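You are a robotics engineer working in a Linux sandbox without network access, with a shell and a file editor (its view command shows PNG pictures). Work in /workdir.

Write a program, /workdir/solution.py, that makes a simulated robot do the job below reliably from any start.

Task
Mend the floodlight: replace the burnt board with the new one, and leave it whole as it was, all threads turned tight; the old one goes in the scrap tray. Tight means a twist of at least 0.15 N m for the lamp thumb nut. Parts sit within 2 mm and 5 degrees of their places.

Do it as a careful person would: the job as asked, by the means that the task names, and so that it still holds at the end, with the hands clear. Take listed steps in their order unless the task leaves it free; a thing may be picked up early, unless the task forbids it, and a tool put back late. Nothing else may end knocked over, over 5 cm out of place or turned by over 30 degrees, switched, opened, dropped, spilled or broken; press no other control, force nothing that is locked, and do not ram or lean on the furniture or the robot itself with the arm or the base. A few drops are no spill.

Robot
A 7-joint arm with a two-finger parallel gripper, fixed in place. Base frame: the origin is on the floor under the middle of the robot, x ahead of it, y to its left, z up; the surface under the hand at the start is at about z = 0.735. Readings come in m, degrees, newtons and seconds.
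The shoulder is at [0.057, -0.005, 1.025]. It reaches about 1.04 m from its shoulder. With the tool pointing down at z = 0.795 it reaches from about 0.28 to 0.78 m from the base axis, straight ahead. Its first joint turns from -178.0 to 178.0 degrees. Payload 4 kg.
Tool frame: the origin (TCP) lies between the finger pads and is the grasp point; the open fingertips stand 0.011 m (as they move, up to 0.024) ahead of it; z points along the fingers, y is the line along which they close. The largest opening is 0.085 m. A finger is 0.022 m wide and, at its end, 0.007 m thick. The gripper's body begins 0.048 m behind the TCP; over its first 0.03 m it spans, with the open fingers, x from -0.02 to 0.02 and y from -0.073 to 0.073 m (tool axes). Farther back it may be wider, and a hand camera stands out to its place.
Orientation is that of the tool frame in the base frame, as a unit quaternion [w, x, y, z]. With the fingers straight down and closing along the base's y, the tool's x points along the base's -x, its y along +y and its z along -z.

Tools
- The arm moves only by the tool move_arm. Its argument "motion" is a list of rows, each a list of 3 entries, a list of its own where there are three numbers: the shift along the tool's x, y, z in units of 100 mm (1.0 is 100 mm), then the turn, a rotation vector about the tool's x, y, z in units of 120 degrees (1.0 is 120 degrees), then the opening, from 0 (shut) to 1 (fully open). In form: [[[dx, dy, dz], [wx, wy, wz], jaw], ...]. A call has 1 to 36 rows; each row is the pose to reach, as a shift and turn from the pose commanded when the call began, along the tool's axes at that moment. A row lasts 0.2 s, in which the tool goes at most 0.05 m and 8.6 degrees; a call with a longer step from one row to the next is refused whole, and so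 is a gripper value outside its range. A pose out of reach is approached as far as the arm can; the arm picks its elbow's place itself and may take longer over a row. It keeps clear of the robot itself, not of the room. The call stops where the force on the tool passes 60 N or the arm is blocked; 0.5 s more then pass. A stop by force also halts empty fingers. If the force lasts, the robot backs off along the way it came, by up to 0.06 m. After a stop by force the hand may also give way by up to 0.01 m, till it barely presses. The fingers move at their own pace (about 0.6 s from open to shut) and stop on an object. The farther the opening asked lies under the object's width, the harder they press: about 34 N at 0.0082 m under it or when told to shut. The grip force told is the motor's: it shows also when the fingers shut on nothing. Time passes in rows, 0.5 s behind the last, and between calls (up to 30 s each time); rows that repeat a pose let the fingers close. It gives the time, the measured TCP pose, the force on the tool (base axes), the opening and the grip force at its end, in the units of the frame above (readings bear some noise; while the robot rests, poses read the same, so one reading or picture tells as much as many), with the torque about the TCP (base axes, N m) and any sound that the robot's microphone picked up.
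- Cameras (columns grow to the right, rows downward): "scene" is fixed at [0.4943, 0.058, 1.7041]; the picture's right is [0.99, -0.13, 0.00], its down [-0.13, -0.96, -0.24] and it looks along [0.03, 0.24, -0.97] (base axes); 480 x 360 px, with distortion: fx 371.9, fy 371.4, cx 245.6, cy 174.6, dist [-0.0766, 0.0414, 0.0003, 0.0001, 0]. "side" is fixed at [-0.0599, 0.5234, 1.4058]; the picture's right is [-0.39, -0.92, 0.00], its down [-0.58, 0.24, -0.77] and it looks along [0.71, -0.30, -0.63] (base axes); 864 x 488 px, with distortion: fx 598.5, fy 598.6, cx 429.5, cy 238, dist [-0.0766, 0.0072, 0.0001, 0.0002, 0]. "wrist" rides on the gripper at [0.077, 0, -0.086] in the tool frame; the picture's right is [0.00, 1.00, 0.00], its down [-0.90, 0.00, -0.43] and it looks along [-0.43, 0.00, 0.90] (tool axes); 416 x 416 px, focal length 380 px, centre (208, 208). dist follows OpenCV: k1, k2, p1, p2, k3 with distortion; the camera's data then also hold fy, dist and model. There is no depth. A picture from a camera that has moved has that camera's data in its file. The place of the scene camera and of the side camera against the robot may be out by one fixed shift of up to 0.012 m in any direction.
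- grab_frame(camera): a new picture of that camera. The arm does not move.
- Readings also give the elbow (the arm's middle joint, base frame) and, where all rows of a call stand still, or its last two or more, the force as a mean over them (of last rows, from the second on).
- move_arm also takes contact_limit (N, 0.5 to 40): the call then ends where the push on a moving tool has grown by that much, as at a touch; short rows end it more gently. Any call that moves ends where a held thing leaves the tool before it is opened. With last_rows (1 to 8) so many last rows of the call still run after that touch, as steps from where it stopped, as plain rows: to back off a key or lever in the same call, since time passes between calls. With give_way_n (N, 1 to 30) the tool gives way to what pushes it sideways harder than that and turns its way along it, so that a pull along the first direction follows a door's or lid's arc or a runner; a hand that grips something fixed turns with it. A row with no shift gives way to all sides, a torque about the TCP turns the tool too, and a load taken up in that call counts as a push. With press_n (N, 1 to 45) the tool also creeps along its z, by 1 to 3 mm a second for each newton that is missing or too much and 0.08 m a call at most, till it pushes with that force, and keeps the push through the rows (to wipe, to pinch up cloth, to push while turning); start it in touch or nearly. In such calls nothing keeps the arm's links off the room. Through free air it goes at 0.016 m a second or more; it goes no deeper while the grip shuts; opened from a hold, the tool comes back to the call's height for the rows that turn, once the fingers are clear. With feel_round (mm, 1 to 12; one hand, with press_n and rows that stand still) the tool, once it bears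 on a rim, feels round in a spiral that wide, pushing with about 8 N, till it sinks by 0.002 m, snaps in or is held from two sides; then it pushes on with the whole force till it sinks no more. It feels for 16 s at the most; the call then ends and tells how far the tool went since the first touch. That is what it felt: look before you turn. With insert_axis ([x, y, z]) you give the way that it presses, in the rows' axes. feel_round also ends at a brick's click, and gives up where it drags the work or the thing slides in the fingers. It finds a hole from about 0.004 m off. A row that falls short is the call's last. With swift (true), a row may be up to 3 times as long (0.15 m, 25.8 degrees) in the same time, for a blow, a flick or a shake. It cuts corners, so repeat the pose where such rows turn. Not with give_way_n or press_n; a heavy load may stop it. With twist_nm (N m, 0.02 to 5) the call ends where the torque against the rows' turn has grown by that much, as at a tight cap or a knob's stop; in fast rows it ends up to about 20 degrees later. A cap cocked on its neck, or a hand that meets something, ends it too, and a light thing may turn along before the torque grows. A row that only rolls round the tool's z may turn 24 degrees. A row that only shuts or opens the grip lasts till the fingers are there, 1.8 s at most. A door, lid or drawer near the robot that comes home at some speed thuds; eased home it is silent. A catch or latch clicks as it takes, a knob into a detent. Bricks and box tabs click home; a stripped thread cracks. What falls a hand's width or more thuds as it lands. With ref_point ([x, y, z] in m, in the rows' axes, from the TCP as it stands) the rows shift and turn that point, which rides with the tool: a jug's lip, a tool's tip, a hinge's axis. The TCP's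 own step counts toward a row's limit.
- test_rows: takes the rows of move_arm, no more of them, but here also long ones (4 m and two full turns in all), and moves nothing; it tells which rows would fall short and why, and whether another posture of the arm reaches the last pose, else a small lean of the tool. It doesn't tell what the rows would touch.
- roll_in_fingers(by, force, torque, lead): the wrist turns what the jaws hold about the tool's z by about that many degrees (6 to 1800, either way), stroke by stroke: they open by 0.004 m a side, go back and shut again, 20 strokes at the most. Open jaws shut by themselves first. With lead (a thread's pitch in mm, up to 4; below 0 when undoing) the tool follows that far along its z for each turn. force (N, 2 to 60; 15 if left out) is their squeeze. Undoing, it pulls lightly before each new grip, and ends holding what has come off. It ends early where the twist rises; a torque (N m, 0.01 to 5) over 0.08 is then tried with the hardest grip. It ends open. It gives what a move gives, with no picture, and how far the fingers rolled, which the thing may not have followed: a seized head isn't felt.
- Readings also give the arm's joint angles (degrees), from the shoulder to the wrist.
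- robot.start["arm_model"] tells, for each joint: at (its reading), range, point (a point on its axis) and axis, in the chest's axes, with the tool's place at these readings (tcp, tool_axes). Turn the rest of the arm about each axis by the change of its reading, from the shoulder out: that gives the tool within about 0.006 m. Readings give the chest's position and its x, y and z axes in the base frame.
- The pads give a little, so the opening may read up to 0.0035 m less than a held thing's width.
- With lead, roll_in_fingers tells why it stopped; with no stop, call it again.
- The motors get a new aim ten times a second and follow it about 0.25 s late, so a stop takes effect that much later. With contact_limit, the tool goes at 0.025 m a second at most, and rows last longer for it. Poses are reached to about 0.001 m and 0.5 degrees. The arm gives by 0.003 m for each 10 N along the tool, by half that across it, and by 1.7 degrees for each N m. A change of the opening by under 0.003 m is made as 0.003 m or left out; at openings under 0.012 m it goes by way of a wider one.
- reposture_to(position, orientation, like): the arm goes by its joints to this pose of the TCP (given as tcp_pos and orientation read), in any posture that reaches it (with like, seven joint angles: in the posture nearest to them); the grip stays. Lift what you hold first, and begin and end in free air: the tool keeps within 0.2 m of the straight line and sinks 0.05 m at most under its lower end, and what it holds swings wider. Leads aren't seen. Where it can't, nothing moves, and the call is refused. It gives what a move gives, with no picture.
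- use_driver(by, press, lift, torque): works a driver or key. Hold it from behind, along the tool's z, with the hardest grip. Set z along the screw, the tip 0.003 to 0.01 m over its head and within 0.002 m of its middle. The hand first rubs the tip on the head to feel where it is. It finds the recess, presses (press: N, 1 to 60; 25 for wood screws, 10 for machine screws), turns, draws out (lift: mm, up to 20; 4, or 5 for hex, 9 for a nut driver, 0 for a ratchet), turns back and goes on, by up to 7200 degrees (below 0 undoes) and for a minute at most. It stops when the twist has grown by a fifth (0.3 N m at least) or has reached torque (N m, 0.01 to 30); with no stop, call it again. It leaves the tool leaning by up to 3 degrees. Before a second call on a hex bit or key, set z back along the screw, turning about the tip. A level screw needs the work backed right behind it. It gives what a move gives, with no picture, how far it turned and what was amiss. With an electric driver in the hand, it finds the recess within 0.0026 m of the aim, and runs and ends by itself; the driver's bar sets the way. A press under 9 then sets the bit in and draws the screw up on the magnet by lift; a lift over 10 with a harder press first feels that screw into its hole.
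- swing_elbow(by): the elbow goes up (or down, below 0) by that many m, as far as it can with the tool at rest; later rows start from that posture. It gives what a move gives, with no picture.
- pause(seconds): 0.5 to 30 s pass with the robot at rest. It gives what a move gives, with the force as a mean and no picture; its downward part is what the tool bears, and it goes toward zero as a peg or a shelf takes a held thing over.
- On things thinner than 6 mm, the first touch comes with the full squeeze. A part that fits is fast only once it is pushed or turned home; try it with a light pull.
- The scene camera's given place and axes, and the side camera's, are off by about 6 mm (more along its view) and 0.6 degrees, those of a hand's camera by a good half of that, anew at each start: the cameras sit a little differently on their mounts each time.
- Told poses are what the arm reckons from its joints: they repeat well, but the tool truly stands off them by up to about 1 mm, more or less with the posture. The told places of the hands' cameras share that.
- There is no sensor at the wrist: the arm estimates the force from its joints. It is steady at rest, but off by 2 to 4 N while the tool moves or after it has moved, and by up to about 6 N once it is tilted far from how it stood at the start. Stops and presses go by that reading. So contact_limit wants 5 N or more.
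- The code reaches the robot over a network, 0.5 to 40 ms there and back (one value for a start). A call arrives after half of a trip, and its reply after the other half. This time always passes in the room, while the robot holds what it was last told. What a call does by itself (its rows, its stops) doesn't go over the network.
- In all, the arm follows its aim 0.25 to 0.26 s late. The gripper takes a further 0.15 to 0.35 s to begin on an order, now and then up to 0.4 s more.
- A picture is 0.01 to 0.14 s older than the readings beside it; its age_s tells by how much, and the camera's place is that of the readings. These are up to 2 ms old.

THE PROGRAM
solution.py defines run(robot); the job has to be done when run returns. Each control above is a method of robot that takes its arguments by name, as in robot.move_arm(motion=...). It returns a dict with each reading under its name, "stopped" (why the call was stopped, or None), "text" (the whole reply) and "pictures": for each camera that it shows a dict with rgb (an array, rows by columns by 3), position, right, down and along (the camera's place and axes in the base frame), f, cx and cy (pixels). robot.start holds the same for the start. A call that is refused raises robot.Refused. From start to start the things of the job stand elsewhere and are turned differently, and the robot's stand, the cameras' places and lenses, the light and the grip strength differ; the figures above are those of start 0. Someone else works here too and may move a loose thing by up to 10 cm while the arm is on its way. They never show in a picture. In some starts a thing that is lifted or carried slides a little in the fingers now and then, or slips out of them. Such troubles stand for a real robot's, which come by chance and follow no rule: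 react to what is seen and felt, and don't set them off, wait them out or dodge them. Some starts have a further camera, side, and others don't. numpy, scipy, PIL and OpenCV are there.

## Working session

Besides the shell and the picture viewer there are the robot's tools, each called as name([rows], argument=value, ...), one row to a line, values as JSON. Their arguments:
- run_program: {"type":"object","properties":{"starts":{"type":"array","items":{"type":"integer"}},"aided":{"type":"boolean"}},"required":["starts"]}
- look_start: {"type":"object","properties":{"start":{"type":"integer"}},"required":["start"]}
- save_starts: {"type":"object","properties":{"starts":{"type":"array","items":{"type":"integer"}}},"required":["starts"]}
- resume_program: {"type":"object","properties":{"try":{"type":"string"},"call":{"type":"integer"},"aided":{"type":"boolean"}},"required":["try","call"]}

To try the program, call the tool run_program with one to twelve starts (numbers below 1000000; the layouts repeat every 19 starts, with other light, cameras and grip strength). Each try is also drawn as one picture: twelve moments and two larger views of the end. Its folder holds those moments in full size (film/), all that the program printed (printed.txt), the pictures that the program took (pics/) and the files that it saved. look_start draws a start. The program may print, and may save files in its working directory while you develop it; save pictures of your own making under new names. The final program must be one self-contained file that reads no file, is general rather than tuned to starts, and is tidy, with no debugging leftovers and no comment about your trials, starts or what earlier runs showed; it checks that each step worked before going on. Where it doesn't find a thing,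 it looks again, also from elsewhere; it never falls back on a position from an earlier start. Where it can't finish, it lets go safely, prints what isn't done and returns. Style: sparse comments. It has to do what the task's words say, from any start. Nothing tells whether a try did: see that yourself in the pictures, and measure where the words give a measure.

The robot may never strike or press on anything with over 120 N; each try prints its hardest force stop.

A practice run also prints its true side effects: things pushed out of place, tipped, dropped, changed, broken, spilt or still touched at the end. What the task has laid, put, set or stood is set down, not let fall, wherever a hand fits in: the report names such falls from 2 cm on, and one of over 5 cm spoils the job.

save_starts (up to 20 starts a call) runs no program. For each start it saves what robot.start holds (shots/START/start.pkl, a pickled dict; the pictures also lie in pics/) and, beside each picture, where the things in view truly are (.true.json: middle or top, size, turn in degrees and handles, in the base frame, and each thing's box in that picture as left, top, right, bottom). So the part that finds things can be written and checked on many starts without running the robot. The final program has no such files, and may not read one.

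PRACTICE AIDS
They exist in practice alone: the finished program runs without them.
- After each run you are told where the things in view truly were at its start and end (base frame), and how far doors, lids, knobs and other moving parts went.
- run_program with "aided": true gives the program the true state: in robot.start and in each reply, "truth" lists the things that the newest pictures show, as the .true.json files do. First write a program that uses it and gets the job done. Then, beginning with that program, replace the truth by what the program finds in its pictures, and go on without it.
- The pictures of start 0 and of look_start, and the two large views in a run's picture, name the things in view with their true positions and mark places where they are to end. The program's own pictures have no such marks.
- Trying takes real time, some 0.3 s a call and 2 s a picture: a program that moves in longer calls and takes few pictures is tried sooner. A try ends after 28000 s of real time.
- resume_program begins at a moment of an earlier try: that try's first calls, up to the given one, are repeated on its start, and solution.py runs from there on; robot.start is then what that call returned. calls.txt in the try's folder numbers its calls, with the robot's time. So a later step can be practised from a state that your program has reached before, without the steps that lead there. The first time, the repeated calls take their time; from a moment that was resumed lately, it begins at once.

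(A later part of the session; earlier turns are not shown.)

```bash
cd /workdir && cat dev/plan.json && ls && python3 odd.py 038 | head -60 && wc -l src/*.py
```

```text
{}
__pycache__
build.py
c.sh
cal007.pkl
corr004.pkl
dev
e1.py
e2.py
e3.py
e4.py
e5.py
e6.py
ed.py
final_025.py
final_036.py
k.sh
light.py
lm.py
marg.py
mont.py
odd.py
pics
range.py
rise.pkl
runs
shots
solution.py
src
src_009
src_013
src_021
src_025
src_033
src_036
start0
stats.py
summ.py
t1.py
t10.py
t11.py
t12.py
t13.py
t14.py
t15.py
t16.py
t17.py
t18.py
t19.py
t2.py
t20.py
t21.py
t22.py
t23.py
t24.py
t25.py
t26.py
t27.py
t28.py
t29.py
t3.py
t30.py
t31.py
t32.py
t33.py
t34.py
t35.py
t36.py
t37.py
t38.py
t39.py
t4.py
t40.py
t41.py
t42.py
t43.py
t44.py
t45.py
t46.py
t5.py
t6.py
t7.py
t8.py
t9.py
tray.pkl
tray2.pkl
tray3.pkl
v
vt.py
== 038_start134
  s1 52 check_hold: HOLD [-2.17 -0.11 12.16] [ 0. -0. -0.] was [ 0.    0.   12.25] [0. 0. 0.]
  s2 84 check_hold: HOLD [-2.24 -0.15 13.02] [-0.1  0.6  0. ] was [ 0.    0.   11.37] [0. 0. 0.]
  s14 354 tighten: 354 screw_on>tighten t839.8 [611.2 258.6 842.7] F [0.4, -0.2, 0.1] w37.2/0 j 26 50 3 65 -3 63 -163 | it turns too hard, or the strokes slip, at about 0.28 N m {'fingers rolled': 140.0, 'strokes': 3}
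  s15 358 : The floodlight is mended.
== 038_start135
  s2 84 check_hold: HOLD [-1.82  0.57 12.34] [-0.  0. -0.] was [ 0.   0.  12.3] [0. 0. 0.]
  s5 133 feel_to: 133 pick_up>lift>feel_to t355.2 [399.  330.4 830.4] F [-1.0, 0.2, -1.6] w33.9/3 j 35 37 -13 97 11 45 80 | stopped in row 3: the held thing left the tool; the commanded pose is now the measured one 
  s5 133 feel_to: Looking again: the reflector block slipped out of the fingers.
  s15 375 : The floodlight is mended.
== 038_start136
  s15 374 : The floodlight is mended.
== 038_start137
  s8 189 go: 189 pick_up>lift>go t455.4 [470.2 595.  781.1] F [-0.3, 1.1, -0.6] w40.9/0 j 54 76 -3 20 3 83 69 | stopped in row 2: the held thing left the tool; the commanded pose is now the measured one 
  s8 189 go: Looking again: the new board slipped out of the fingers.
  s15 375 : The floodlight is mended.
== 038_start138
  s2 83 check_hold: HOLD [-1.29 -0.24 11.76] [-0.  0. -0.] was [ 0.    0.   11.73] [0. 0. 0.]
  s11 252 check_hold: HOLD [-0.12 -0.17  8.63] [0.1 0.2 0.3] was [-1.45  0.    8.78] [ 0.1 -0.  -0. ]
  s14 327 pick_up: fit thumb nut [348.1 268.2 747.4] y134.3 t0.8 e0.03 c0.00 v1.00
  s14 327 pick_up: detect thumb nut 0.1s [380.8 321.  749.6] y-0.3 t1.5 e0.99 c1.00 v1.00 
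  s14 332 pick_up: detect thumb nut 0.1s [381.7 322.  749.8] y-0.0 t1.0 e0.65 c0.67 v1.00 
  s15 383 : The floodlight is mended.
== 038_start139
  s1 51 check_hold: fit thumb nut [414.  271.7 856.4] y135.0 t5.2 e0.00 c1.00 v0.68
  s1 51 check_hold: HOLD [-1.29 -0.38  6.47] [-0.1  0.2 -0. ] was [ 0.    0.   11.85] [0. 0. 0.]
  s2 83 check_hold: HOLD [-1.85 -0.39  9.55] [-0.1 -0.2  0. ] was [ 0.    0.   12.11] [0. 0. 0.]
  s6 155 check_hold: HOLD [ 0.91 -0.47 18.45] [-0.2 -2.7 -0.1] was [ 0.8  0.  14.8] [ 0.2 -0.2  0.3]
  s11 250 check_hold: HOLD [ 0.56 -0.44 11.56] [-0.1 -0.1 -0. ] was [0.14 0.   8.43] [ 0.1 -0.4  0.3]
  s15 355 : The floodlight is mended.
  215 src/1_geometry.py
  364 src/2_vision.py
  252 src/3_arm.py
  768 src/4_job.py
 1599 total
```

```bash
cd /workdir && cat build.py && cat src/1_geometry.py src/3_arm.py
```

```text
"""build.py final | dev [extra.py] [RUN CALL]"""
import sys,glob
src=''.join(open(f).read() for f in sorted(glob.glob('/workdir/src/*.py')))
a=sys.argv[1:]
if a[0]=='dev':
    extra=[x for x in a[1:] if x.endswith('.py')]; rest=[x for x in a[1:] if not x.endswith('.py')]
    for e in extra: src+='\n'+open(e).read()
    src+='\nREPLAY=%r\n'%((f'/workdir/runs/{rest[0]}*/log.pkl',int(rest[1])) if rest else None,)+open('/workdir/dev/wrap.py').read()
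open('/workdir/solution.py','w').write(src)
"""Replace the burnt board of a floodlight with the new one."""
from contextlib import suppress
from dataclasses import dataclass
from functools import partial
from itertools import chain, product

import cv2
import numpy as np
from numpy.linalg import norm
from scipy.spatial.transform import Rotation

MM = 0.001
UP = np.array([0.0, 0.0, 1.0])
TABLE_ABOUT = 0.735

# Heights over the table.
FIN_TOP = 24 * MM
SINK_TOP = 38 * MM
FRAME_TOP = 80 * MM
STUD_TOP = 88 * MM
RACK_FLOOR = 4 * MM
RACK_TOP = 12 * MM
TRAY_FLOOR = 4 * MM
TRAVEL = 135 * MM
OVERVIEW = 250 * MM

STUD_OFFSET = 50 * MM
PITCH = 1 * MM


class Trouble(Exception):
    """A step that can't be completed."""


# ---------------------------------------------------------------- geometry

class Pose:
    def __init__(self, p=(0, 0, 0), R=np.eye(3)):
        self.p = np.array(p, float)
        self.R = np.array(R, float)

    def __matmul__(self, other):
        return Pose(self.of(other.p), self.R @ other.R)

    def of(self, points):
        return np.asarray(points) @ self.R.T + self.p

    def inv(self):
        return Pose(-self.R.T @ self.p, self.R.T)

    def moved(self, shift):
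        return Pose(self.p + shift, self.R)

    def at_height(self, z):
        return Pose([*self.p[:2], z], self.R)

    def nudged(self, d):
        """Shifted by d[:3] and turned by d[3:] in its own axes."""
        return self @ Pose(d[:3], Rotation.from_rotvec(d[3:6]).as_matrix())

    @property
    def yaw(self):
        return np.degrees(np.arctan2(self.R[1, 0], self.R[0, 0]))

    @property
    def tilt(self):
        return np.degrees(np.arccos(min(1.0, abs(self.R[2, 2]))))


def turn(axis, degrees):
    return Rotation.from_rotvec(np.asarray(axis, float) * degrees, degrees=True).as_matrix()


def level(p, yaw=0.0):
    return Pose(p, turn(UP, yaw))


def wrap(degrees, period=360.0):
    return (degrees + period / 2) % period - period / 2


def unit(v):
    return v / np.maximum(norm(v, axis=-1, keepdims=True), 1e-12)


def gap_xy(a, b):
    return float(norm(a.p[:2] - b.p[:2]))


def box_corners(xs, ys, zs):
    return np.array([[x, y, z] for x in xs for y in ys for z in zs], float)


def fingertip(opening):
    """How far the fingertips stand ahead of the TCP."""
    return np.sqrt(0.05715 ** 2 - (opening / 2 - 0.006) ** 2) - 0.03285


# ---------------------------------------------------------------- the things
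# Shapes are given in mm, from the middle of the top face, with x along the length.

MARK, RIM, FOOT = 0, 1, 2


def ring(x, y, r, z=0.0, role=MARK, step=2.0):
    a = np.linspace(0, 2 * np.pi, max(12, int(2 * np.pi * r / step)), endpoint=False)
    return [(x + r * c, y + r * s, z, c, s, role) for c, s in zip(np.cos(a), np.sin(a))]


def lines(half_x, y, z=0.0, role=MARK, step=2.0):
    xs = np.linspace(-half_x, half_x, int(2 * half_x / step) + 1)
    return [(x, s * y, z, 0, s, role) for s in (-1, 1) for x in xs]


def oblong(length, width, corner, z=0.0, role=MARK, step=2.0):
    ends = lines(width / 2 - corner, length / 2, z, role, step / 1.5)
    return (lines(length / 2 - corner, width / 2, z, role, step)
            + [(y, x, z, ny, nx, role) for x, y, z, nx, ny, role in ends])


def slab(length, width, height, corner):
    return oblong(length, width, corner, 0, RIM) + oblong(length, width, corner, -height, FOOT)


def knob(x, z, collar=0.0):
    """A thumb nut's head and its hole, which ends in the collar if that is on top."""
    return (ring(x, 0, 12.35, z - collar, RIM, 1.3) + ring(x, 0, 12.35, z - collar - 9.5, FOOT, 1.3)
            + ring(x, 0, 3.1, z, MARK, 1.0))


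def arcs(x, radius, angles):
    """The upper and the lower rim of a face of a thumb nut that stands on its edge."""
    return [(x, side * radius * np.sin(a), up * radius * np.cos(a) - 12.2, np.sign(x), 0, role)
            for up, role in ((1, RIM), (-1, FOOT)) for side in (-1, 1) for a in np.radians(angles)]


def spots(radius):
    return [e for x in (-28, 0, 28) for e in ring(x, 0, radius)]


def dots(xs, ys, z=0.0):
    return [(x, y, z) for x in xs for y in ys]


class Shape:
    """Edges and coloured places of a thing; with a tint, it is known by the outline of that tint."""

    def __init__(self, name, size, edges, colours, bodies=(), tint=None):
        edges = np.array(edges, float)
        self.name = name
        self.length, self.width, self.height = np.array(size) * MM
        self.points = edges[:, :3] * MM
        self.normals = np.column_stack([edges[:, 3:5], np.zeros(len(edges))])
        self.roles = edges[:, 5]
        self.colours = {k: np.array(v, float) * MM for k, v in colours.items()}
        self.bodies = [np.array(b, float) * MM for b in bodies]
        self.round = self.length == self.width
        self.tint = tint
        self.wall = 0.0 if self.length < 30 * MM or tint else -self.points[self.roles == FOOT, 2].min(initial=0.0)

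    def corners(self, margin=0.0):
        x, y = self.length / 2 + margin, self.width / 2 + margin
        return box_corners((-x, x), (-y, y), (-self.height, 0))

    def covers(self, pose, points, margin=0.0):
        return (np.abs(pose.inv().of(points)[..., :2]) < [self.length / 2 + margin, self.width / 2 + margin]).all(-1)


def plate(name, width, height, corner, edges, colours):
    holes = ring(-50, 0, 3.8, step=1.2) + ring(50, 0, 3.8, step=1.2)
    return Shape(name, (116, width, height), slab(116, width, height, corner) + holes + edges, colours)


ALONG = range(-50, 51, 10)
WINDOW = oblong(84, 36, 1.5)
TRACKS = lines(38, 17.8, step=4) + lines(38, 20.2, step=4)
NUT_FACE = [(8 * np.cos(a), 8 * np.sin(a), 0) for a in np.arange(12) * np.pi / 6]

FRAME = plate("front frame", 56, 8, 1.5, WINDOW, {"yellow": dots(ALONG, (-23, 23))})
PANE = Shape("cover pane", (116, 50, 6), slab(116, 50, 6, 4), {"green": dots(ALONG, (-19, -9, 9, 19))}, tint="green")
REFLECTOR = plate("reflector block", 54, 18, 4, spots(13), {"grey": dots(ALONG, (-20, 20))})
SPACER = plate("spacer plate", 48, 7, 4, spots(9), {"red": dots(ALONG, (-17, 17))})
NEW_BOARD = plate("new board", 52, 3, 4, spots(6.2) + TRACKS,
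                  {"yellow": dots((-30, -26, -2, 2, 26, 30), (-2, 2)), "grey": dots(ALONG, (-12, 12))})
BURNT_BOARD = plate("burnt board", 52, 3, 4, spots(12.5),
                    {"wood": dots((-32, -24, -4, 4, 24, 32), (-15.5, 15.5)),
                     "grey": dots((-53, -47, 47, 53), (-14, 14))})
BURNT_BACK = plate(BURNT_BOARD.name, 52, 3, 4, [], {"grey": dots((-30, -26, -2, 2, 26, 30), (-2, 2))})
NUT = Shape("thumb nut", (24.4, 24.4, 14), knob(0, 0), {"dark": NUT_FACE})
NUT_OVER = Shape(NUT.name, (24.4, 24.4, 14), knob(0, 0, 4.5) + ring(0, 0, 7, step=1.3), {"dark": NUT_FACE})
NUT_ON_EDGE = Shape(NUT.name, (18.5, 24.4, 24.4),
                    arcs(-4.75, 12.2, range(3, 60, 6)) + arcs(4.75, 12.2, range(39, 60, 5))
                    + arcs(9.25, 7, range(5, 50, 10)) + lines(3.6, 12.75, -12.2, step=0.9),
                    {"dark": dots((-2, 2), (-8, -4, 0, 4, 8), -8)})
HEAD_DEPTH = {NUT: 4.75 * MM, NUT_OVER: 9.25 * MM, NUT_ON_EDGE: 12.2 * MM}
RACK = Shape("parts rest", (290, 90, 12),
             lines(143, 27, step=5) + lines(143, 33, step=5)
             + oblong(290, 90, 2, -8, RIM, 5) + oblong(290, 90, 2, -12, FOOT, 5),
             {"wood": dots(range(-135, 136, 15), (-18, 0, 18), -8)})
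TRAY = Shape("scrap tray", (170, 100, 24), oblong(170.4, 100.4, 9, 0, RIM, 4) + oblong(168.4, 98.4, 9, -19, FOOT, 4),
             {"red": dots((-70, -55, -40, -25, 25, 40, 55, 70), (-36, -18, 0, 18, 36), -10)}, tint="red")

SCREWS = [e for x in (-70, 70) for y in (-27, 27) for e in ring(x, y, 3.5, -74.2, step=1.2)]
STACK_BODY = [(-58, -28, -76), (58, 28, -8.5)]
NUT_BODIES = [[(x - 10.5, -10.5, 0.5), (x + 10.5, 10.5, 13.5)] for x in (-50, 50)]
LAMP = Shape("floodlight", (154, 72, 80),
             [e for e in slab(116, 56, 8, 1.5) + WINDOW if np.hypot(abs(e[0]) - 50, e[1]) > 14]
             + knob(-50, 14) + knob(50, 14) + SCREWS,
             {"yellow": dots(range(-30, 31, 10), (-23, 23)),
              "dark": [(x + dx, y, 14) for x, y, _ in NUT_FACE for dx in (-50, 50)]},
             [STACK_BODY] + NUT_BODIES)
LAMP_FOOT = Shape("floodlight's foot", (154, 72, 80), SCREWS, {"dark": dots((-72, 72), (-12, 0, 12), -76)},
                  [STACK_BODY])


# ---------------------------------------------------------------- arm and hand camera

FINGERS_DOWN = np.diag([1.0, -1.0, -1.0])
WIDE_OPEN = 85 * MM


class Mishap(Trouble):
    """A part has to be looked for and taken afresh."""


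class Blocked(Trouble):
    """The arm has met something in what was taken for free air."""


def downward(p, yaw):
    return Pose(p, turn(UP, yaw) @ FINGERS_DOWN)


def hand_points(opening):
    """Points on the undersides of the fingers, the gripper's body and the camera, in the tool frame."""
    outline = ((11, 0, 0), (11, 4, 0), (11, 7.5, 0), (12, 12, 12),
               (13, 17, 25), (14, 22, 33), (19, 27, 40), (19, 32, 45))
    fingers = [(x, side * (opening / 2 / MM + y), fingertip(opening) / MM - z)
               for side in (-1, 1) for half, y, z in outline for x in np.linspace(-half, half, 6)]
    body = dots(range(-20, 21, 8), range(-66, 67, 6), -62) + dots(range(-38, 101, 6), range(-36, 37, 6), -72)
    return np.array(fingers + body) * MM


class Arm:
    """Moves in the base frame. `aim` is the commanded pose, from which all rows start."""

    def __init__(self, robot):
        self.robot = robot
        self.reply = robot.start
        self.aim = self.tool
        self.jaw = WIDE_OPEN
        self.load = None
        model = robot.start["arm_model"]
        chest = Pose(robot.start["chest position"], np.transpose(robot.start["chest axes"]))
        base, shoulder, _, elbow, _, wrist, _ = chest.of(model["point"])
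        self.shoulder = np.array([*base[:2], shoulder[2]])
        self.reach = norm(elbow - self.shoulder) + norm(wrist - elbow) - 8 * MM
        self.hand_length = norm(chest.of(model["tcp"]) - wrist)

    @property
    def tool(self):
        w, x, y, z = self.reply["orientation"]
        return Pose(self.reply["tcp_pos"], Rotation.from_quat([x, y, z, w]).as_matrix())

    @property
    def opening(self):
        return self.reply["grip_width"]

    @property
    def high_up(self):
        return self.tool.p[2] > TABLE_ABOUT + TRAVEL - 15 * MM

    @property
    def bumped(self):
        stop = self.reply["stopped"] or ""
        return "passed its limit" in stop or "was blocked" in stop or norm(self.reply["contact_force"]) > 20

    def wrist(self, pose):
        """The wrist's place, from the shoulder."""
        return pose.of([0, 0, -self.hand_length]) - self.shoulder

    def azimuth(self, pose):
        x, y, _ = pose.p - self.shoulder
        return np.degrees(np.arctan2(y, x))

    def spin(self, start, goal):
        """The turn from one yaw to another; the long way round, where the last joint needs it."""
        wrist, spin = self.reply["joint angles"][6], wrap(goal.yaw - start.yaw)
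        end = wrist + wrap(start.yaw - self.azimuth(start) - wrist) + spin + self.azimuth(start) - self.azimuth(goal)
        return spin - 360 * np.sign(end) if abs(end) > 180 and abs(spin) > 10 else spin

    def handy(self, pose):
        """A symmetric thing's pose, the way round that suits the wrist."""
        if abs(wrap(pose.yaw - self.azimuth(pose) - 70)) <= 90:
            return pose
        return pose @ level((0, 0, 0), 180)

    def reaches(self, pose):
        return norm(self.wrist(pose)) <= self.reach

    def leaned(self, pose, pivot=0.0):
        """The tool leaned outward as far as the reach needs, about a point ahead of the TCP."""
        point = pose.of([0, 0, pivot])
        axis = unit(np.cross(point - self.shoulder, UP))
        for degrees in np.arange(0, 25, 0.25):
            R = turn(axis, degrees) @ pose.R
            lean = Pose(point - pivot * R[:, 2], R)
            if self.reaches(lean):
                return lean
        raise Trouble("the place is out of reach")

    def pulled_in(self, pose):
        inward = unit((self.shoulder - pose.p) * [1, 1, 0]) * 3 * MM
        for _ in range(300):
            if self.reaches(pose):
                break
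            pose = pose.moved(inward)
        return pose

    def path(self, start, goal, stride):
        spin = self.spin(start, goal)
        rest = Rotation.from_matrix((turn(UP, spin) @ start.R).T @ goal.R).as_rotvec(degrees=True)
        n = int(max(norm(goal.p - start.p) / stride, (abs(spin) + norm(rest)) / 8)) + 1
        return [(Pose(start.p + t * (goal.p - start.p), turn(UP, t * spin) @ start.R @ turn(rest, t)), self.jaw)
                for t in np.arange(1, n + 1) / n]

    def rolling(self, start, degrees, jaw):
        """Rows that only roll the tool; positive is the way that drives a nut down."""
        n = int(np.ceil(abs(degrees) / 23.99))
        return [(start @ level((0, 0, 0), degrees * k / n), jaw) for k in range(1, n + 1)]

    def run(self, rows, **options):
        """Go through rows of (pose, opening); False if something stopped the arm."""
        for first in range(0, len(rows), 36):
            start, motion, turned = self.aim, [], np.zeros(3)
            for self.aim, self.jaw in rows[first:first + 36]:
                step = start.inv() @ self.aim
                short = Rotation.from_matrix(step.R).as_rotvec(degrees=True)
                turned = min(short, short - 360 * unit(short), key=lambda w: norm(w - turned))
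                motion.append([(step.p / 0.1).tolist(), (turned / 120).tolist(),
                               float(np.clip(self.jaw / WIDE_OPEN, 0, 1))])
            goal, self.aim = self.aim, start
            self.reply = self.robot.move_arm(motion=motion, **options)
            stopped = self.reply["stopped"] or next((key for key in self.reply if "out of reach" in key), None)
            if not stopped:
                self.aim = goal
            elif "row's line" in stopped:
                way = unit(goal.p - start.p)
                self.aim = start.moved(way * ((self.tool.p - start.p) @ way))
            else:
                self.aim = self.tool
            if self.load and not self.holds(self.load.shape):
                lost, self.load = self.load, None
                raise Mishap(f"the {lost.shape.name} slipped out of the fingers")
            if stopped:
                return False
        return True

    def holds(self, shape):
        return -3.5 * MM < self.opening - shape.width < 2.0 * MM

    def is_at(self, goal, distance, degrees):
        miss = goal.inv() @ self.tool
        return norm(miss.p) < distance and Rotation.from_matrix(miss.R).magnitude() < np.radians(degrees)

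    def raise_elbow(self):
        self.reply = self.robot.swing_elbow(by=0.3)

    def keep_elbow_in(self):
        aside = unit(np.cross(self.wrist(self.tool), UP)) @ (self.reply["elbow"] - self.shoulder)
        if self.high_up and abs(aside) > 0.09:
            self.raise_elbow()

    def sweep(self, rows):
        """A long move goes in legs, because the elbow swings out toward the room as the hand turns."""
        if len(rows) < 6:
            return self.run(rows)
        for leg in np.array_split(np.arange(len(rows)), 1 + len(rows) // 10):
            self.keep_elbow_in()
            if not self.run([rows[i] for i in leg]):
                return False
        self.keep_elbow_in()
        return True

    def straight_to(self, goal):
        start = self.aim
        for _ in range(3):
            rows = self.path(self.aim, goal, 0.025 if self.load else 0.04)
            ran = self.sweep(rows + rows[-1:])
            if self.bumped:
                self.run(self.path(self.aim, start, 0.025))
                raise Blocked("something is in the arm's way")
            if ran:
                if self.is_at(goal, 1.6 * MM, 0.8):
                    return True
                self.aim = self.tool
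        return self.is_at(goal, 5 * MM, 3)

    def untwist(self, pose):
        """Go by the joints to a pose high over the bench, with the elbow up and the wrist straight."""
        azimuth = float(self.azimuth(pose))
        x, y, z, w = Rotation.from_matrix(pose.R).as_quat().tolist()
        with suppress(self.robot.Refused):
            self.reply = self.robot.reposture_to(position=pose.p.tolist(), orientation=[w, x, y, z],
                                                 like=[azimuth, 20, 0, 80, 0, 80, float(wrap(pose.yaw - azimuth))])
            self.aim = pose if self.is_at(pose, 1.6 * MM, 0.8) else self.tool

    def go(self, goal, jaw=None):
        """A straight move through free air; in another posture, if a joint comes to its end or the wrist flips."""
        goal = self.leaned(goal)
        if jaw is not None:
            self.jaw = jaw
        arrived = self.straight_to(goal)
        flipped = self.reply["joint angles"][5] < 0
        if (flipped or not arrived) and self.high_up and goal.p[2] > TABLE_ABOUT + TRAVEL - 15 * MM:
            high = max(goal.p[2], TABLE_ABOUT + OVERVIEW)
            self.straight_to(self.pulled_in(self.tool.at_height(high)))
            self.untwist(self.pulled_in(goal.at_height(high)))
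            arrived = self.straight_to(goal)
        if not arrived:
            raise Trouble("the arm can't get where it has to")

    def feel_to(self, z, limit=6, gentle=8 * MM):
        """Straight up or down until something is met; returns the way left to go."""
        for _ in range(4):
            before, way = self.tool.p[2], z - self.aim.p[2]
            near = self.aim.at_height(z - np.clip(way, -gentle, gentle))
            rows = self.path(self.aim, near, 10 * MM) + self.path(near, near.at_height(z), 1 * MM)
            if self.run(rows, contact_limit=limit):
                return 0.0
            if abs(self.tool.p[2] - before) < 0.8 * MM:
                break
        return abs(self.tool.p[2] - z)

    def grip(self, jaw):
        self.run([(self.aim, jaw)])

    def tighten(self, degrees, torque):
        """Turn the nut between the fingers; True once the twist has reached the torque."""
        self.reply = self.robot.roll_in_fingers(by=degrees, force=20, torque=torque, lead=PITCH / MM)
        self.aim, self.jaw = self.tool, self.opening
        return "torque asked" in (self.reply["stopped"] or "")


class Eye:
    """The hand camera."""

    def __init__(self, robot, arm):
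        self.robot, self.arm = robot, arm
        self.mount = arm.tool.inv() @ View(robot.start["pictures"]["wrist"]).told
        self.error = None
        self.cast = None

    def look(self):
        view = View(self.robot.grab_frame(camera="wrist")["pictures"]["wrist"], self.cast)
        view.tool = view.told @ self.mount.inv()
        if self.error is not None:
            view.camera = view.told.nudged(self.error)
        hide_fingers(view, view.tool, self.arm.opening, 10 if self.error is None else 3)
        return view

    def viewpoint(self, p, z, yaw):
        """The tool pose at height z that has the point p in view, clear of the fingers."""
        ahead = (z - p[2] - self.mount.p[2]) * np.tan(np.radians(20)) - self.mount.p[0]
        return self.arm.pulled_in(downward(p, yaw).nudged([ahead, 0, 0, 0, 0, 0]).at_height(z))
```

```bash
cd /workdir && sed -n 1,400p src/4_job.py
```

```text
# ---------------------------------------------------------------- the bench

CELL = 2 * MM
BENCH_ROOM = np.array([0.22, 0.2, np.inf])  # how far from the lamp the hand looks around, clear of the walls


@dataclass(eq=False)
class Part:
    shape: Shape
    seat: Pose          # its place on the lamp
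    pose: Pose          # where it was last known to be
    tips: float         # how far over its underside the fingertips are to end
    ledge: float = 0.0  # the height of what stands out under it on the lamp
    hold: Pose = None   # its pose in the tool frame while it is held
    spot: Pose = None   # the place that it is to be parked on
    tight: bool = False

    def __post_init__(self):
        self.faces = [self.shape] + [BURNT_BACK] * (self.shape is BURNT_BOARD)

    @property
    def is_nut(self):
        return self.shape in HEAD_DEPTH

    @property
    def seated(self):
        return norm(self.pose.p - self.seat.p) < 2.5 * MM and self.pose.tilt < 3

    @property
    def on_studs(self):
        rise = self.pose.p[2] - self.seat.p[2]
        return gap_xy(self.pose, self.seat) < 5 * MM and rise > -4 * MM

    @property
    def parked(self):
        return gap_xy(self.pose, self.spot) < 10 * MM and self.pose.tilt < 10


class Bench:
    """Finds the things on the table and remembers where they are."""

    def __init__(self, robot):
        self.robot = robot
        self.arm = Arm(robot)
        self.eye = Eye(robot, self.arm)
        self.table = TABLE_ABOUT
        self.lamp = self.rack = self.tray = None
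        self.parts = []
        self.grid = np.stack(np.meshgrid(*[np.arange(-0.32, 0.32, CELL)] * 2, [-FRAME_TOP]), -1)[:, :, 0]
        self.bare = np.zeros(self.grid.shape[:2], np.uint8)

    def rise(self):
        arm = self.arm
        if arm.aim.p[2] < self.table + TRAVEL - 5 * MM:
            arm.go(arm.aim.at_height(self.table + TRAVEL))

    def travel(self, goal, jaw=None):
        """Up, across above everything on the bench, and down by feel; False if something is in the way."""
        arm, safe = self.arm, self.table + TRAVEL
        if goal.p[2] > safe - 5 * MM:
            self.rise()
            arm.go(goal, jaw)
            return True
        near = gap_xy(arm.aim, goal) < 6 * MM and abs(wrap(goal.yaw - arm.aim.yaw)) < 6
        if not near:
            self.rise()
        if not near or arm.aim.p[2] > goal.p[2] + 6 * MM:
            arm.go(goal.at_height(arm.aim.p[2] if near else safe), jaw)
            if arm.feel_to(goal.p[2], 8, 0):
                return False
        if gap_xy(arm.aim, goal) > 1 * MM or abs(arm.aim.p[2] - goal.p[2]) > 1 * MM:
            arm.go(goal, jaw)
        return True

    def look_at(self, p, height, yaw):
        """A view of the place p, taken from over the bench."""
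        load, goal = self.arm.load, self.eye.viewpoint(p, self.table + height, yaw)
        inside = self.lamp.of(np.clip(self.lamp.inv().of(goal.p), -BENCH_ROOM, BENCH_ROOM))
        self.travel(self.arm.pulled_in(Pose(inside, goal.R)), None if load else WIDE_OPEN)
        view = self.eye.look()
        if load:
            view.hide((view.tool @ load.hold).of(load.shape.corners(1 * MM)))
        return view

    def looks_around(self, guess):
        """Views of the guessed place from several sides, then of the rest of the bench."""
        bench = [self.lamp.of([x, y, -FRAME_TOP]) for x, y in ((0.17, 0), (0, 0.12), (-0.17, 0), (0, -0.05))]
        sides = (70, -20, -110)
        places = [(guess.p, side) for side in sides if guess is not None] + [(p, side) for side in sides for p in bench]
        for p, side in places:
            with suppress(Blocked):
                yield self.look_at(p, OVERVIEW, self.arm.azimuth(Pose(p)) + side)

    def find_lamp(self):
        arm, top = self.arm, self.table + FRAME_TOP
        home = arm.aim
        guesses = [s for picture in self.robot.start["pictures"].values()
                   for s in detect(View(picture), LAMP, [top], freedom(z=5))]
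        arm.untwist(downward(home.p, arm.azimuth(home) + 100))
        for side in (130, 75, 20, -35, -90, -145, None):
            guesses = sorted((s for s in guesses if s.edges > 0.6 and s.share_in_view > 0.4), key=lambda s: -s.edges)
            for guess in guesses[:3]:
                pose = arm.handy(guess.pose.at_height(top))
                arm.go(self.eye.viewpoint(pose.p, max(home.p[2], self.table + 0.32), pose.yaw))
                view = self.eye.look()
                for seen in detect(view, LAMP, [top], freedom(z=5), near=pose.p, radius=0.12)[:1]:
                    if seen.good(0.68):
                        self.lamp = arm.handy(seen.pose.at_height(top))
                        self.eye.cast = view.cast
                        return
            if side is not None:
                arm.go(downward(home.p, arm.azimuth(home) + side))
                fixed = View(self.robot.grab_frame(camera="scene")["pictures"]["scene"])
                guesses = [s for view in (self.eye.look(), fixed) for s in detect(view, LAMP, [top], freedom(z=5))]
        raise Trouble("the floodlight can't be found")

    def lamp_views(self, twist):
        for height, forward, sides in ((OVERVIEW, 40 * MM, (0, -90, -180)), (TRAVEL, 0, (-180, -90, 0))):
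            for side in sides:
                over = self.lamp.of([0, 0 if side == -90 else forward, height - FRAME_TOP])
                self.arm.go(self.arm.pulled_in(downward(over, self.lamp.yaw + side + twist)))
                yield self.eye.look()

    def measure_lamp(self):
        """Views from three sides tell the lamp's place and the camera's error; a touch tells the height."""
        arm, opening = self.arm, 40 * MM
        for twist in (0, -20, 20):
            views = list(self.lamp_views(twist))
            _, lamp, misfit = calibrate(views, self.lamp)
            if misfit < 1:
                break
        else:
            raise Trouble("the floodlight doesn't show clearly enough")
        touch = downward(lamp.p + UP * fingertip(opening), lamp.yaw)
        arm.go(touch.moved(UP * 22 * MM), opening)
        if not arm.feel_to(touch.p[2] - 10 * MM, gentle=18 * MM):
            raise Trouble("the floodlight's frame isn't where it was seen")
        top = arm.tool.p[2] - fingertip(arm.opening)
        self.table = top - FRAME_TOP
        self.rise()
        self.eye.error, lamp, misfit = calibrate(views, lamp.at_height(top))
        if misfit > 1.2:
            raise Trouble("the views of the floodlight don't agree")
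        self.lamp = level(lamp.at_height(top).p, lamp.yaw)
        return views[:3]

    def find_tray(self, views):
        for view in views:
            view.hide(self.lamp.of(box_corners((-62, 62), (-28, 28), (-76, 8)) * MM))
            pose = detect_tray(view, self.table + TRAY.height, self.lamp.p)
            if pose:
                self.tray = self.arm.handy(pose)
                return
        raise Trouble("the scrap tray can't be found")

    def find_rack(self, view, board):
        """The parts rest that the new board lies across; its long edges leave it free to slide in a fit."""
        top = self.table + RACK.height
        view.hide(board.of(NEW_BOARD.corners(1 * MM)))
        axes = [board.at_height(top) @ level((0, 0, 0), 90)] + candidates(view, RACK, top, count=1)
        seen = max((fit(view, RACK, axis @ level((x * MM, 0, 0)), freedom(), (9, 7, 5, 3, 2))
                    for axis in axes for x in range(-120, 121, 15)),
                   key=lambda s: s.edges * s.share_in_view * s.colour)
        if seen.good(0.75, 0.4):
            self.rack = seen.pose

    def ground(self, pose):
        """What lies under a place: the height that carries a plate, and the height of the floor."""
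        for thing, shape, rest, floor in ((self.tray, TRAY, TRAY_FLOOR, TRAY_FLOOR),
                                          (self.rack, RACK, RACK_TOP, RACK_FLOOR)):
            if thing and shape.covers(thing, pose.p):
                return self.table + rest, self.table + floor
        return self.table, self.table

    def possible(self, part, shape, pose):
        """Within reach, and not inside the table, the lamp or another part."""
        top, bottom = pose.p[2], pose.p[2] - shape.height
        if bottom < self.table - 6 * MM or not 0.15 < gap_xy(pose, Pose(self.arm.shoulder)) < self.arm.reach + 0.1:
            return False
        if FRAME.covers(self.lamp, pose.p) and top < min(part.seat.p[2], self.table + FRAME_TOP) - 8 * MM:
            return False
        if part.is_nut and LAMP.covers(self.lamp, pose.p, 3 * MM) and bottom < self.table + FIN_TOP - 4 * MM:
            return False
        for other in self.parts:
            if other is not part:
                gap = gap_xy(pose, other.pose)
                shared = min(top - other.pose.p[2] + other.shape.height, other.pose.p[2] - bottom)
                if gap < 12 * MM and shared > 4 * MM or gap < 20 * MM and other.is_nut and part.is_nut:
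                    return False
        return True

    def settled(self, part, view, seen):
        """The seen pose laid level on what is under it, if the picture bears that out."""
        shape, pose = seen.shape, seen.pose
        under = [*self.ground(pose), self.table, self.table + RACK_TOP]
        if part.spot and gap_xy(pose, part.spot) < 20 * MM:
            under.insert(0, part.spot.p[2])
        for z in [part.seat.p[2]] if gap_xy(pose, part.seat) < 6 * MM else np.add(under, shape.height):
            rise = pose.p[2] - z
            if pose.tilt < 15 and abs(rise) < 6 * MM:
                flat = fit(view, shape, level(view.on_ray(pose.p, z), pose.yaw), freedom(), (4, 3, 2))
                if flat.edges > seen.edges - 0.12 or pose.tilt < (4 if shape.round else 2) and abs(rise) < 2.5 * MM:
                    return flat.pose
        return pose

    def sight(self, part, view, radius=0.13):
        """Bring the part's pose up to date from this view; False if it doesn't show."""
        found = [fit(view, part.shape, part.pose, LOOSE)]
        if not (found[0].good(0.7) and norm(found[0].pose.p - part.pose.p) < 6 * MM):
            for shape in part.faces:
                found += detect(view, shape, [self.table + shape.height + z for z in (0, RACK_TOP)], LOOSE,
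                                near=part.pose.p, radius=radius, count=3)
                found += detect(view, shape, [part.seat.p[2], self.table + STUD_TOP + shape.height], LOOSE,
                                near=self.lamp.p, radius=0.05, count=2)
        found = best_first(s for s in found if s.shape is not BURNT_BACK or s.good(0.86, 0.7))[:7]
        if part.is_nut:
            found = [fit_posture(view, s, self.ground(s.pose)[1]) for s in found if s.good(0.42)]
        elif not any(s.edges > 0.9 for s in found[:1]):
            found = [fit_leaning(view, s) for s in found]
        for seen in best_first(s for s in found if s.good(0.69 if part.is_nut else 0.62)):
            pose = self.settled(part, view, seen)
            if self.possible(part, seen.shape, pose):
                if seen.shape is part.shape:
                    period = 1 if part.shape.round else 180
                    pose = pose @ level((0, 0, 0), period * round((part.pose.yaw - pose.yaw) / period))
                part.shape, part.pose = seen.shape, pose
                return True
        return False

    def locate(self, part):
        """Look for the part where it last was, and then all round."""
        near = self.look_at(part.pose.p, TRAVEL, self.arm.handy(part.pose).yaw)
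        if self.sight(part, near, 0.2):
            return
        if not any(self.sight(part, view, 1.0) for view in self.looks_around(part.pose)):
            raise Trouble(f"the {part.shape.name} can't be found")

    def overlap(self, points, but=None):
        """How deep the points reach into the things on the bench, taken as upright boxes; below 0 if clear."""
        boxes = [(self.lamp, 0, 0, 77, 36, 6), (self.lamp, 0, 0, 60, 30, 38)]
        for side in (-1, 1):
            boxes += [(self.lamp, 50 * side, 0, 3, 3, 88),
                      (self.tray, 83 * side, 0, 2, 50, 24), (self.tray, 0, 48 * side, 85, 2, 24),
                      (self.rack, 0, 30 * side, 145, 3, 12)]
        boxes = [(pose, np.array(sizes) * MM) for pose, *sizes in boxes if pose]
        boxes += [(part.pose, [0, 0, part.shape.length / 2, part.shape.width / 2, part.pose.p[2] - self.table])
                  for part in self.parts if part is not but]
        depth = -5 * MM
        for pose, (x, y, half_x, half_y, height) in boxes:
            inside = [half_x + 1 * MM, half_y + 1 * MM] - np.abs(pose.inv().of(points)[:, :2] - [x, y])
            depth = max(depth, np.minimum(inside.min(1), self.table + height - points[:, 2]).max())
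        return depth

    def map_table(self, view):
        """Mark the bare table round the lamp, on a grid in the lamp's axes."""
        uv = view.project(self.lamp.of(self.grid))
        image = sample(view.soft, uv)
        shade = np.log(cv2.GaussianBlur(image.mean(2), (0, 0), 1) + 5)
        slope = np.hypot(*[cv2.Sobel(shade, cv2.CV_32F, *d) / 8 for d in ((1, 0), (0, 1))])
        plain = view.shows(uv) & view.is_colour(image, "grey") & (slope < 0.022)
        square = np.ones((3, 3), np.uint8)
        _, regions = cv2.connectedComponents(cv2.erode(plain.astype(np.uint8), square), connectivity=4)
        counts = np.bincount(regions[(np.abs(self.grid[..., :2]) < [0.11, 0.09]).all(-1)])
        self.bare |= cv2.dilate(np.uint8(np.isin(regions, 1 + np.flatnonzero(counts[1:] > 150))), square)

    def is_bare(self, points):
        cells = (self.lamp.inv().of(points) - self.grid[0, 0])[:, :2] / CELL
        return sample(self.bare, cells, cv2.BORDER_CONSTANT).all()

    def table_spot(self, part):
        """A bare place out of the way, on the robot's side of the lamp if it can be, with room for the hand."""
        shape, world = part.shape, self.lamp.of(self.grid)
        from_tray = -np.sign(self.lamp.inv().of(self.tray.p)[0])
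        x, y = self.grid[..., 0] * from_tray, self.grid[..., 1] * np.sign(self.lamp.inv().of(self.arm.shoulder)[1])
        distance = norm((world - self.arm.shoulder)[..., :2], axis=-1)
        for view in chain([None], self.looks_around(None)):
            if view:
                self.map_table(view)
            bare = self.bare.copy()
            for other in self.parts:
                for pose in filter(None, (other.pose if other is not part else None, other.spot)):
                    room = 25 * MM if part.is_nut and not other.is_nut else 6 * MM
                    bare[other.shape.covers(pose, world, room)] = 0
            for margin, side in ((20 * MM, y), (14 * MM, y), (14 * MM, np.abs(y))):
                half = np.array([shape.width / 2 + margin, shape.length / 2 + margin / 2])
                free = cv2.erode(bare, np.ones(2 * (half / CELL).astype(int) + 1, np.uint8), borderValue=0) > 0
                free &= (side > 80 * MM + shape.width / 2) | (np.abs(x) > 0.19) & (side > 0)
                free &= (distance > 0.26) & (distance < 0.68)
                if free.any():
                    best = np.where(free, np.hypot(x + 0.1, y - 0.13), np.inf).argmin()
                    return level(world.reshape(-1, 3)[best], self.lamp.yaw + 180 * (from_tray < 0))
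        raise Trouble(f"there is no free place for the {shape.name}")

    def rack_spots(self, board):
        """Places on the parts rest that leave room for the fingers beside the new board."""
        if self.rack is None:
            return []
        way = np.sign(self.rack.inv().of(board.p)[0])
        spots = [self.arm.handy(self.rack @ level((way * x * MM, 0, 0), 90)) for x in (-117, -44, 29)]
        return [s for s in spots if gap_xy(s, board) > 70 * MM and self.overlap(s.of(FRAME.points) + UP * 10 * MM) < 0
                and self.arm.reaches(downward(s.p + UP * 60 * MM, 0))]


# ---------------------------------------------------------------- the job

STROKE = 288
NUT_OPENING = 34 * MM
NUT_LIGHT_GRIP = 21.5 * MM
TIGHT = 0.33
NUDGES = np.array([(0, 0), (0, 0), (1.2, 0), (-1.2, 0), (0, 1.2), (0, -1.2), (2.2, 0), (-2.2, 0)]) * MM


def tip_clearance(shape):
    """How far the fingertips stay over what a part lies on; to catch a thin board, they have to brush it."""
    return min(0.7 * MM, shape.height - 4 * MM)


@dataclass
class Grasp:
    tool: Pose
    opening: float
    overlap: float
    cost: float


class Repair(Bench):
    def survey(self):
        self.find_lamp()
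        views = self.measure_lamp()
        seat, plates = self.lamp.at_height(self.table + SINK_TOP), []
        for shape, tips in ((BURNT_BOARD, -7), (SPACER, -6), (REFLECTOR, 2.5), (PANE, -6.5), (FRAME, -6)):
            ledge = seat.p[2] if plates and plates[-1].shape.width > shape.width else self.table + FIN_TOP
            seat = seat.moved(UP * shape.height)
            plates.append(Part(shape, seat, seat, tips * MM, ledge))
        self.burnt, *self.covers = plates
        seats = [self.lamp.nudged([x, 0, NUT.height, 0, 0, 0]) for x in (STUD_OFFSET, -STUD_OFFSET)]
        self.nuts = [Part(NUT, seat, seat, 2 * MM) for seat in seats]
        self.board = Part(NEW_BOARD, self.burnt.seat, self.lamp, self.burnt.tips, self.burnt.ledge)
        self.parts = plates + self.nuts + [self.board]

        self.find_tray(chain(views, self.looks_around(None)))
        if not any(self.sight(self.board, view, 1.0) for view in chain(views[:0:-1], self.looks_around(None))):
            raise Trouble("the new board can't be found")
        between = (2 * self.board.pose.p + self.lamp.at_height(self.table).p) / 3
        views.append(self.look_at(between, OVERVIEW, self.board.pose.yaw))
        self.sight(self.board, views[-1])
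        self.find_rack(views[-1], self.board.pose)
        for view in views:
            self.map_table(view)

        spacer, reflector, pane, frame = self.covers
        self.board.spot, spots = self.board.pose.moved(-UP * NEW_BOARD.height), self.rack_spots(self.board.pose)
        for part in [frame, pane, spacer] + self.nuts:
            part.spot = spots.pop(0) if spots else self.table_spot(part)
        reflector.spot = frame.spot.moved(UP * FRAME.height)

    # ---- picking up

    def best_grasp(self, part, pose, failed=()):
        """The way of gripping a part at `pose` that has most room; across its middle, if it can be."""
        shape, arm = part.shape, self.arm
        tip = fingertip(shape.width)
        floor = min(self.ground(pose)[1], pose.p[2] - shape.height) - min(len(failed), 3) * 0.4 * MM
        if part.on_studs:
            floor = part.ledge + len(failed) * MM
        if shape.round:
            ways = list(product(range(-180, 180, 15), (0,), (0, 7) if shape is NUT else (0, 3)))
        else:
            ways = list(product((0, 180), (0,) if part.is_nut else (0, 10, -10, 20, -20, 40, -40),
                                (0, max(0.0, tip_clearance(shape) - part.tips) / MM)))
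        grasps = []
        for spin, along, lift in ways:
            tool = pose @ downward([along * MM, 0, part.tips + lift * MM - shape.height + tip], spin)
            awkward = abs(wrap(tool.yaw - arm.azimuth(tool))) > 165
            tool = arm.leaned(tool.moved(UP * 45 * MM), tip).moved(-UP * 45 * MM)
            tool = self.clear_of_floor(tool, shape, floor)
            tried = sum(gap_xy(tool, other) < 6 * MM and abs(wrap(tool.yaw - other.yaw)) < 25 for other in failed)
            for play in (9, 5):
                opening = shape.width + play * MM
                overlap = 0.0 if part.on_studs else self.overlap(tool.of(hand_points(opening)), part)
                cost = (max(overlap, 20 * overlap) / MM + 0.3 * abs(along) + 0.7 * lift - play
                        + 5 * tried ** 2 + 15 * awkward
                        + abs(wrap(tool.yaw - self.lamp.yaw)) / 90 + abs(wrap(tool.yaw - arm.aim.yaw)) / 200)
                grasps.append(Grasp(tool, opening, overlap, cost))
        return min(grasps, key=lambda g: g.cost)

    def clear_of_floor(self, tool, shape, floor):
        half = shape.width / 2 + 4 * MM
        lowest = tool.of(box_corners((-11 * MM, 11 * MM), (-half, half), [fingertip(shape.width)]))[:, 2].min()
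        return tool.moved(UP * max(0.0, floor + tip_clearance(shape) - lowest))

    def way_out(self, part):
        """The shortest free shift over the table that lets the hand get round a plate."""
        shape = part.shape
        outline = part.pose.of(shape.points[shape.roles == RIM]) - UP * (shape.height - 1 * MM)
        away = np.degrees(np.arctan2(*(part.pose.p - self.lamp.p)[1::-1]))
        for distance, angle in product((30, 45, 60, 80), (0, 30, -30, 60, -60, 90, -90)):
            shift = turn(UP, away + angle)[:, 0] * distance * MM
            swept = np.vstack([outline + t * shift for t in (0.5, 0.75, 1)])
            if (self.overlap(swept, part) < 1 * MM and self.is_bare(part.pose.moved(shift).p[None])
```

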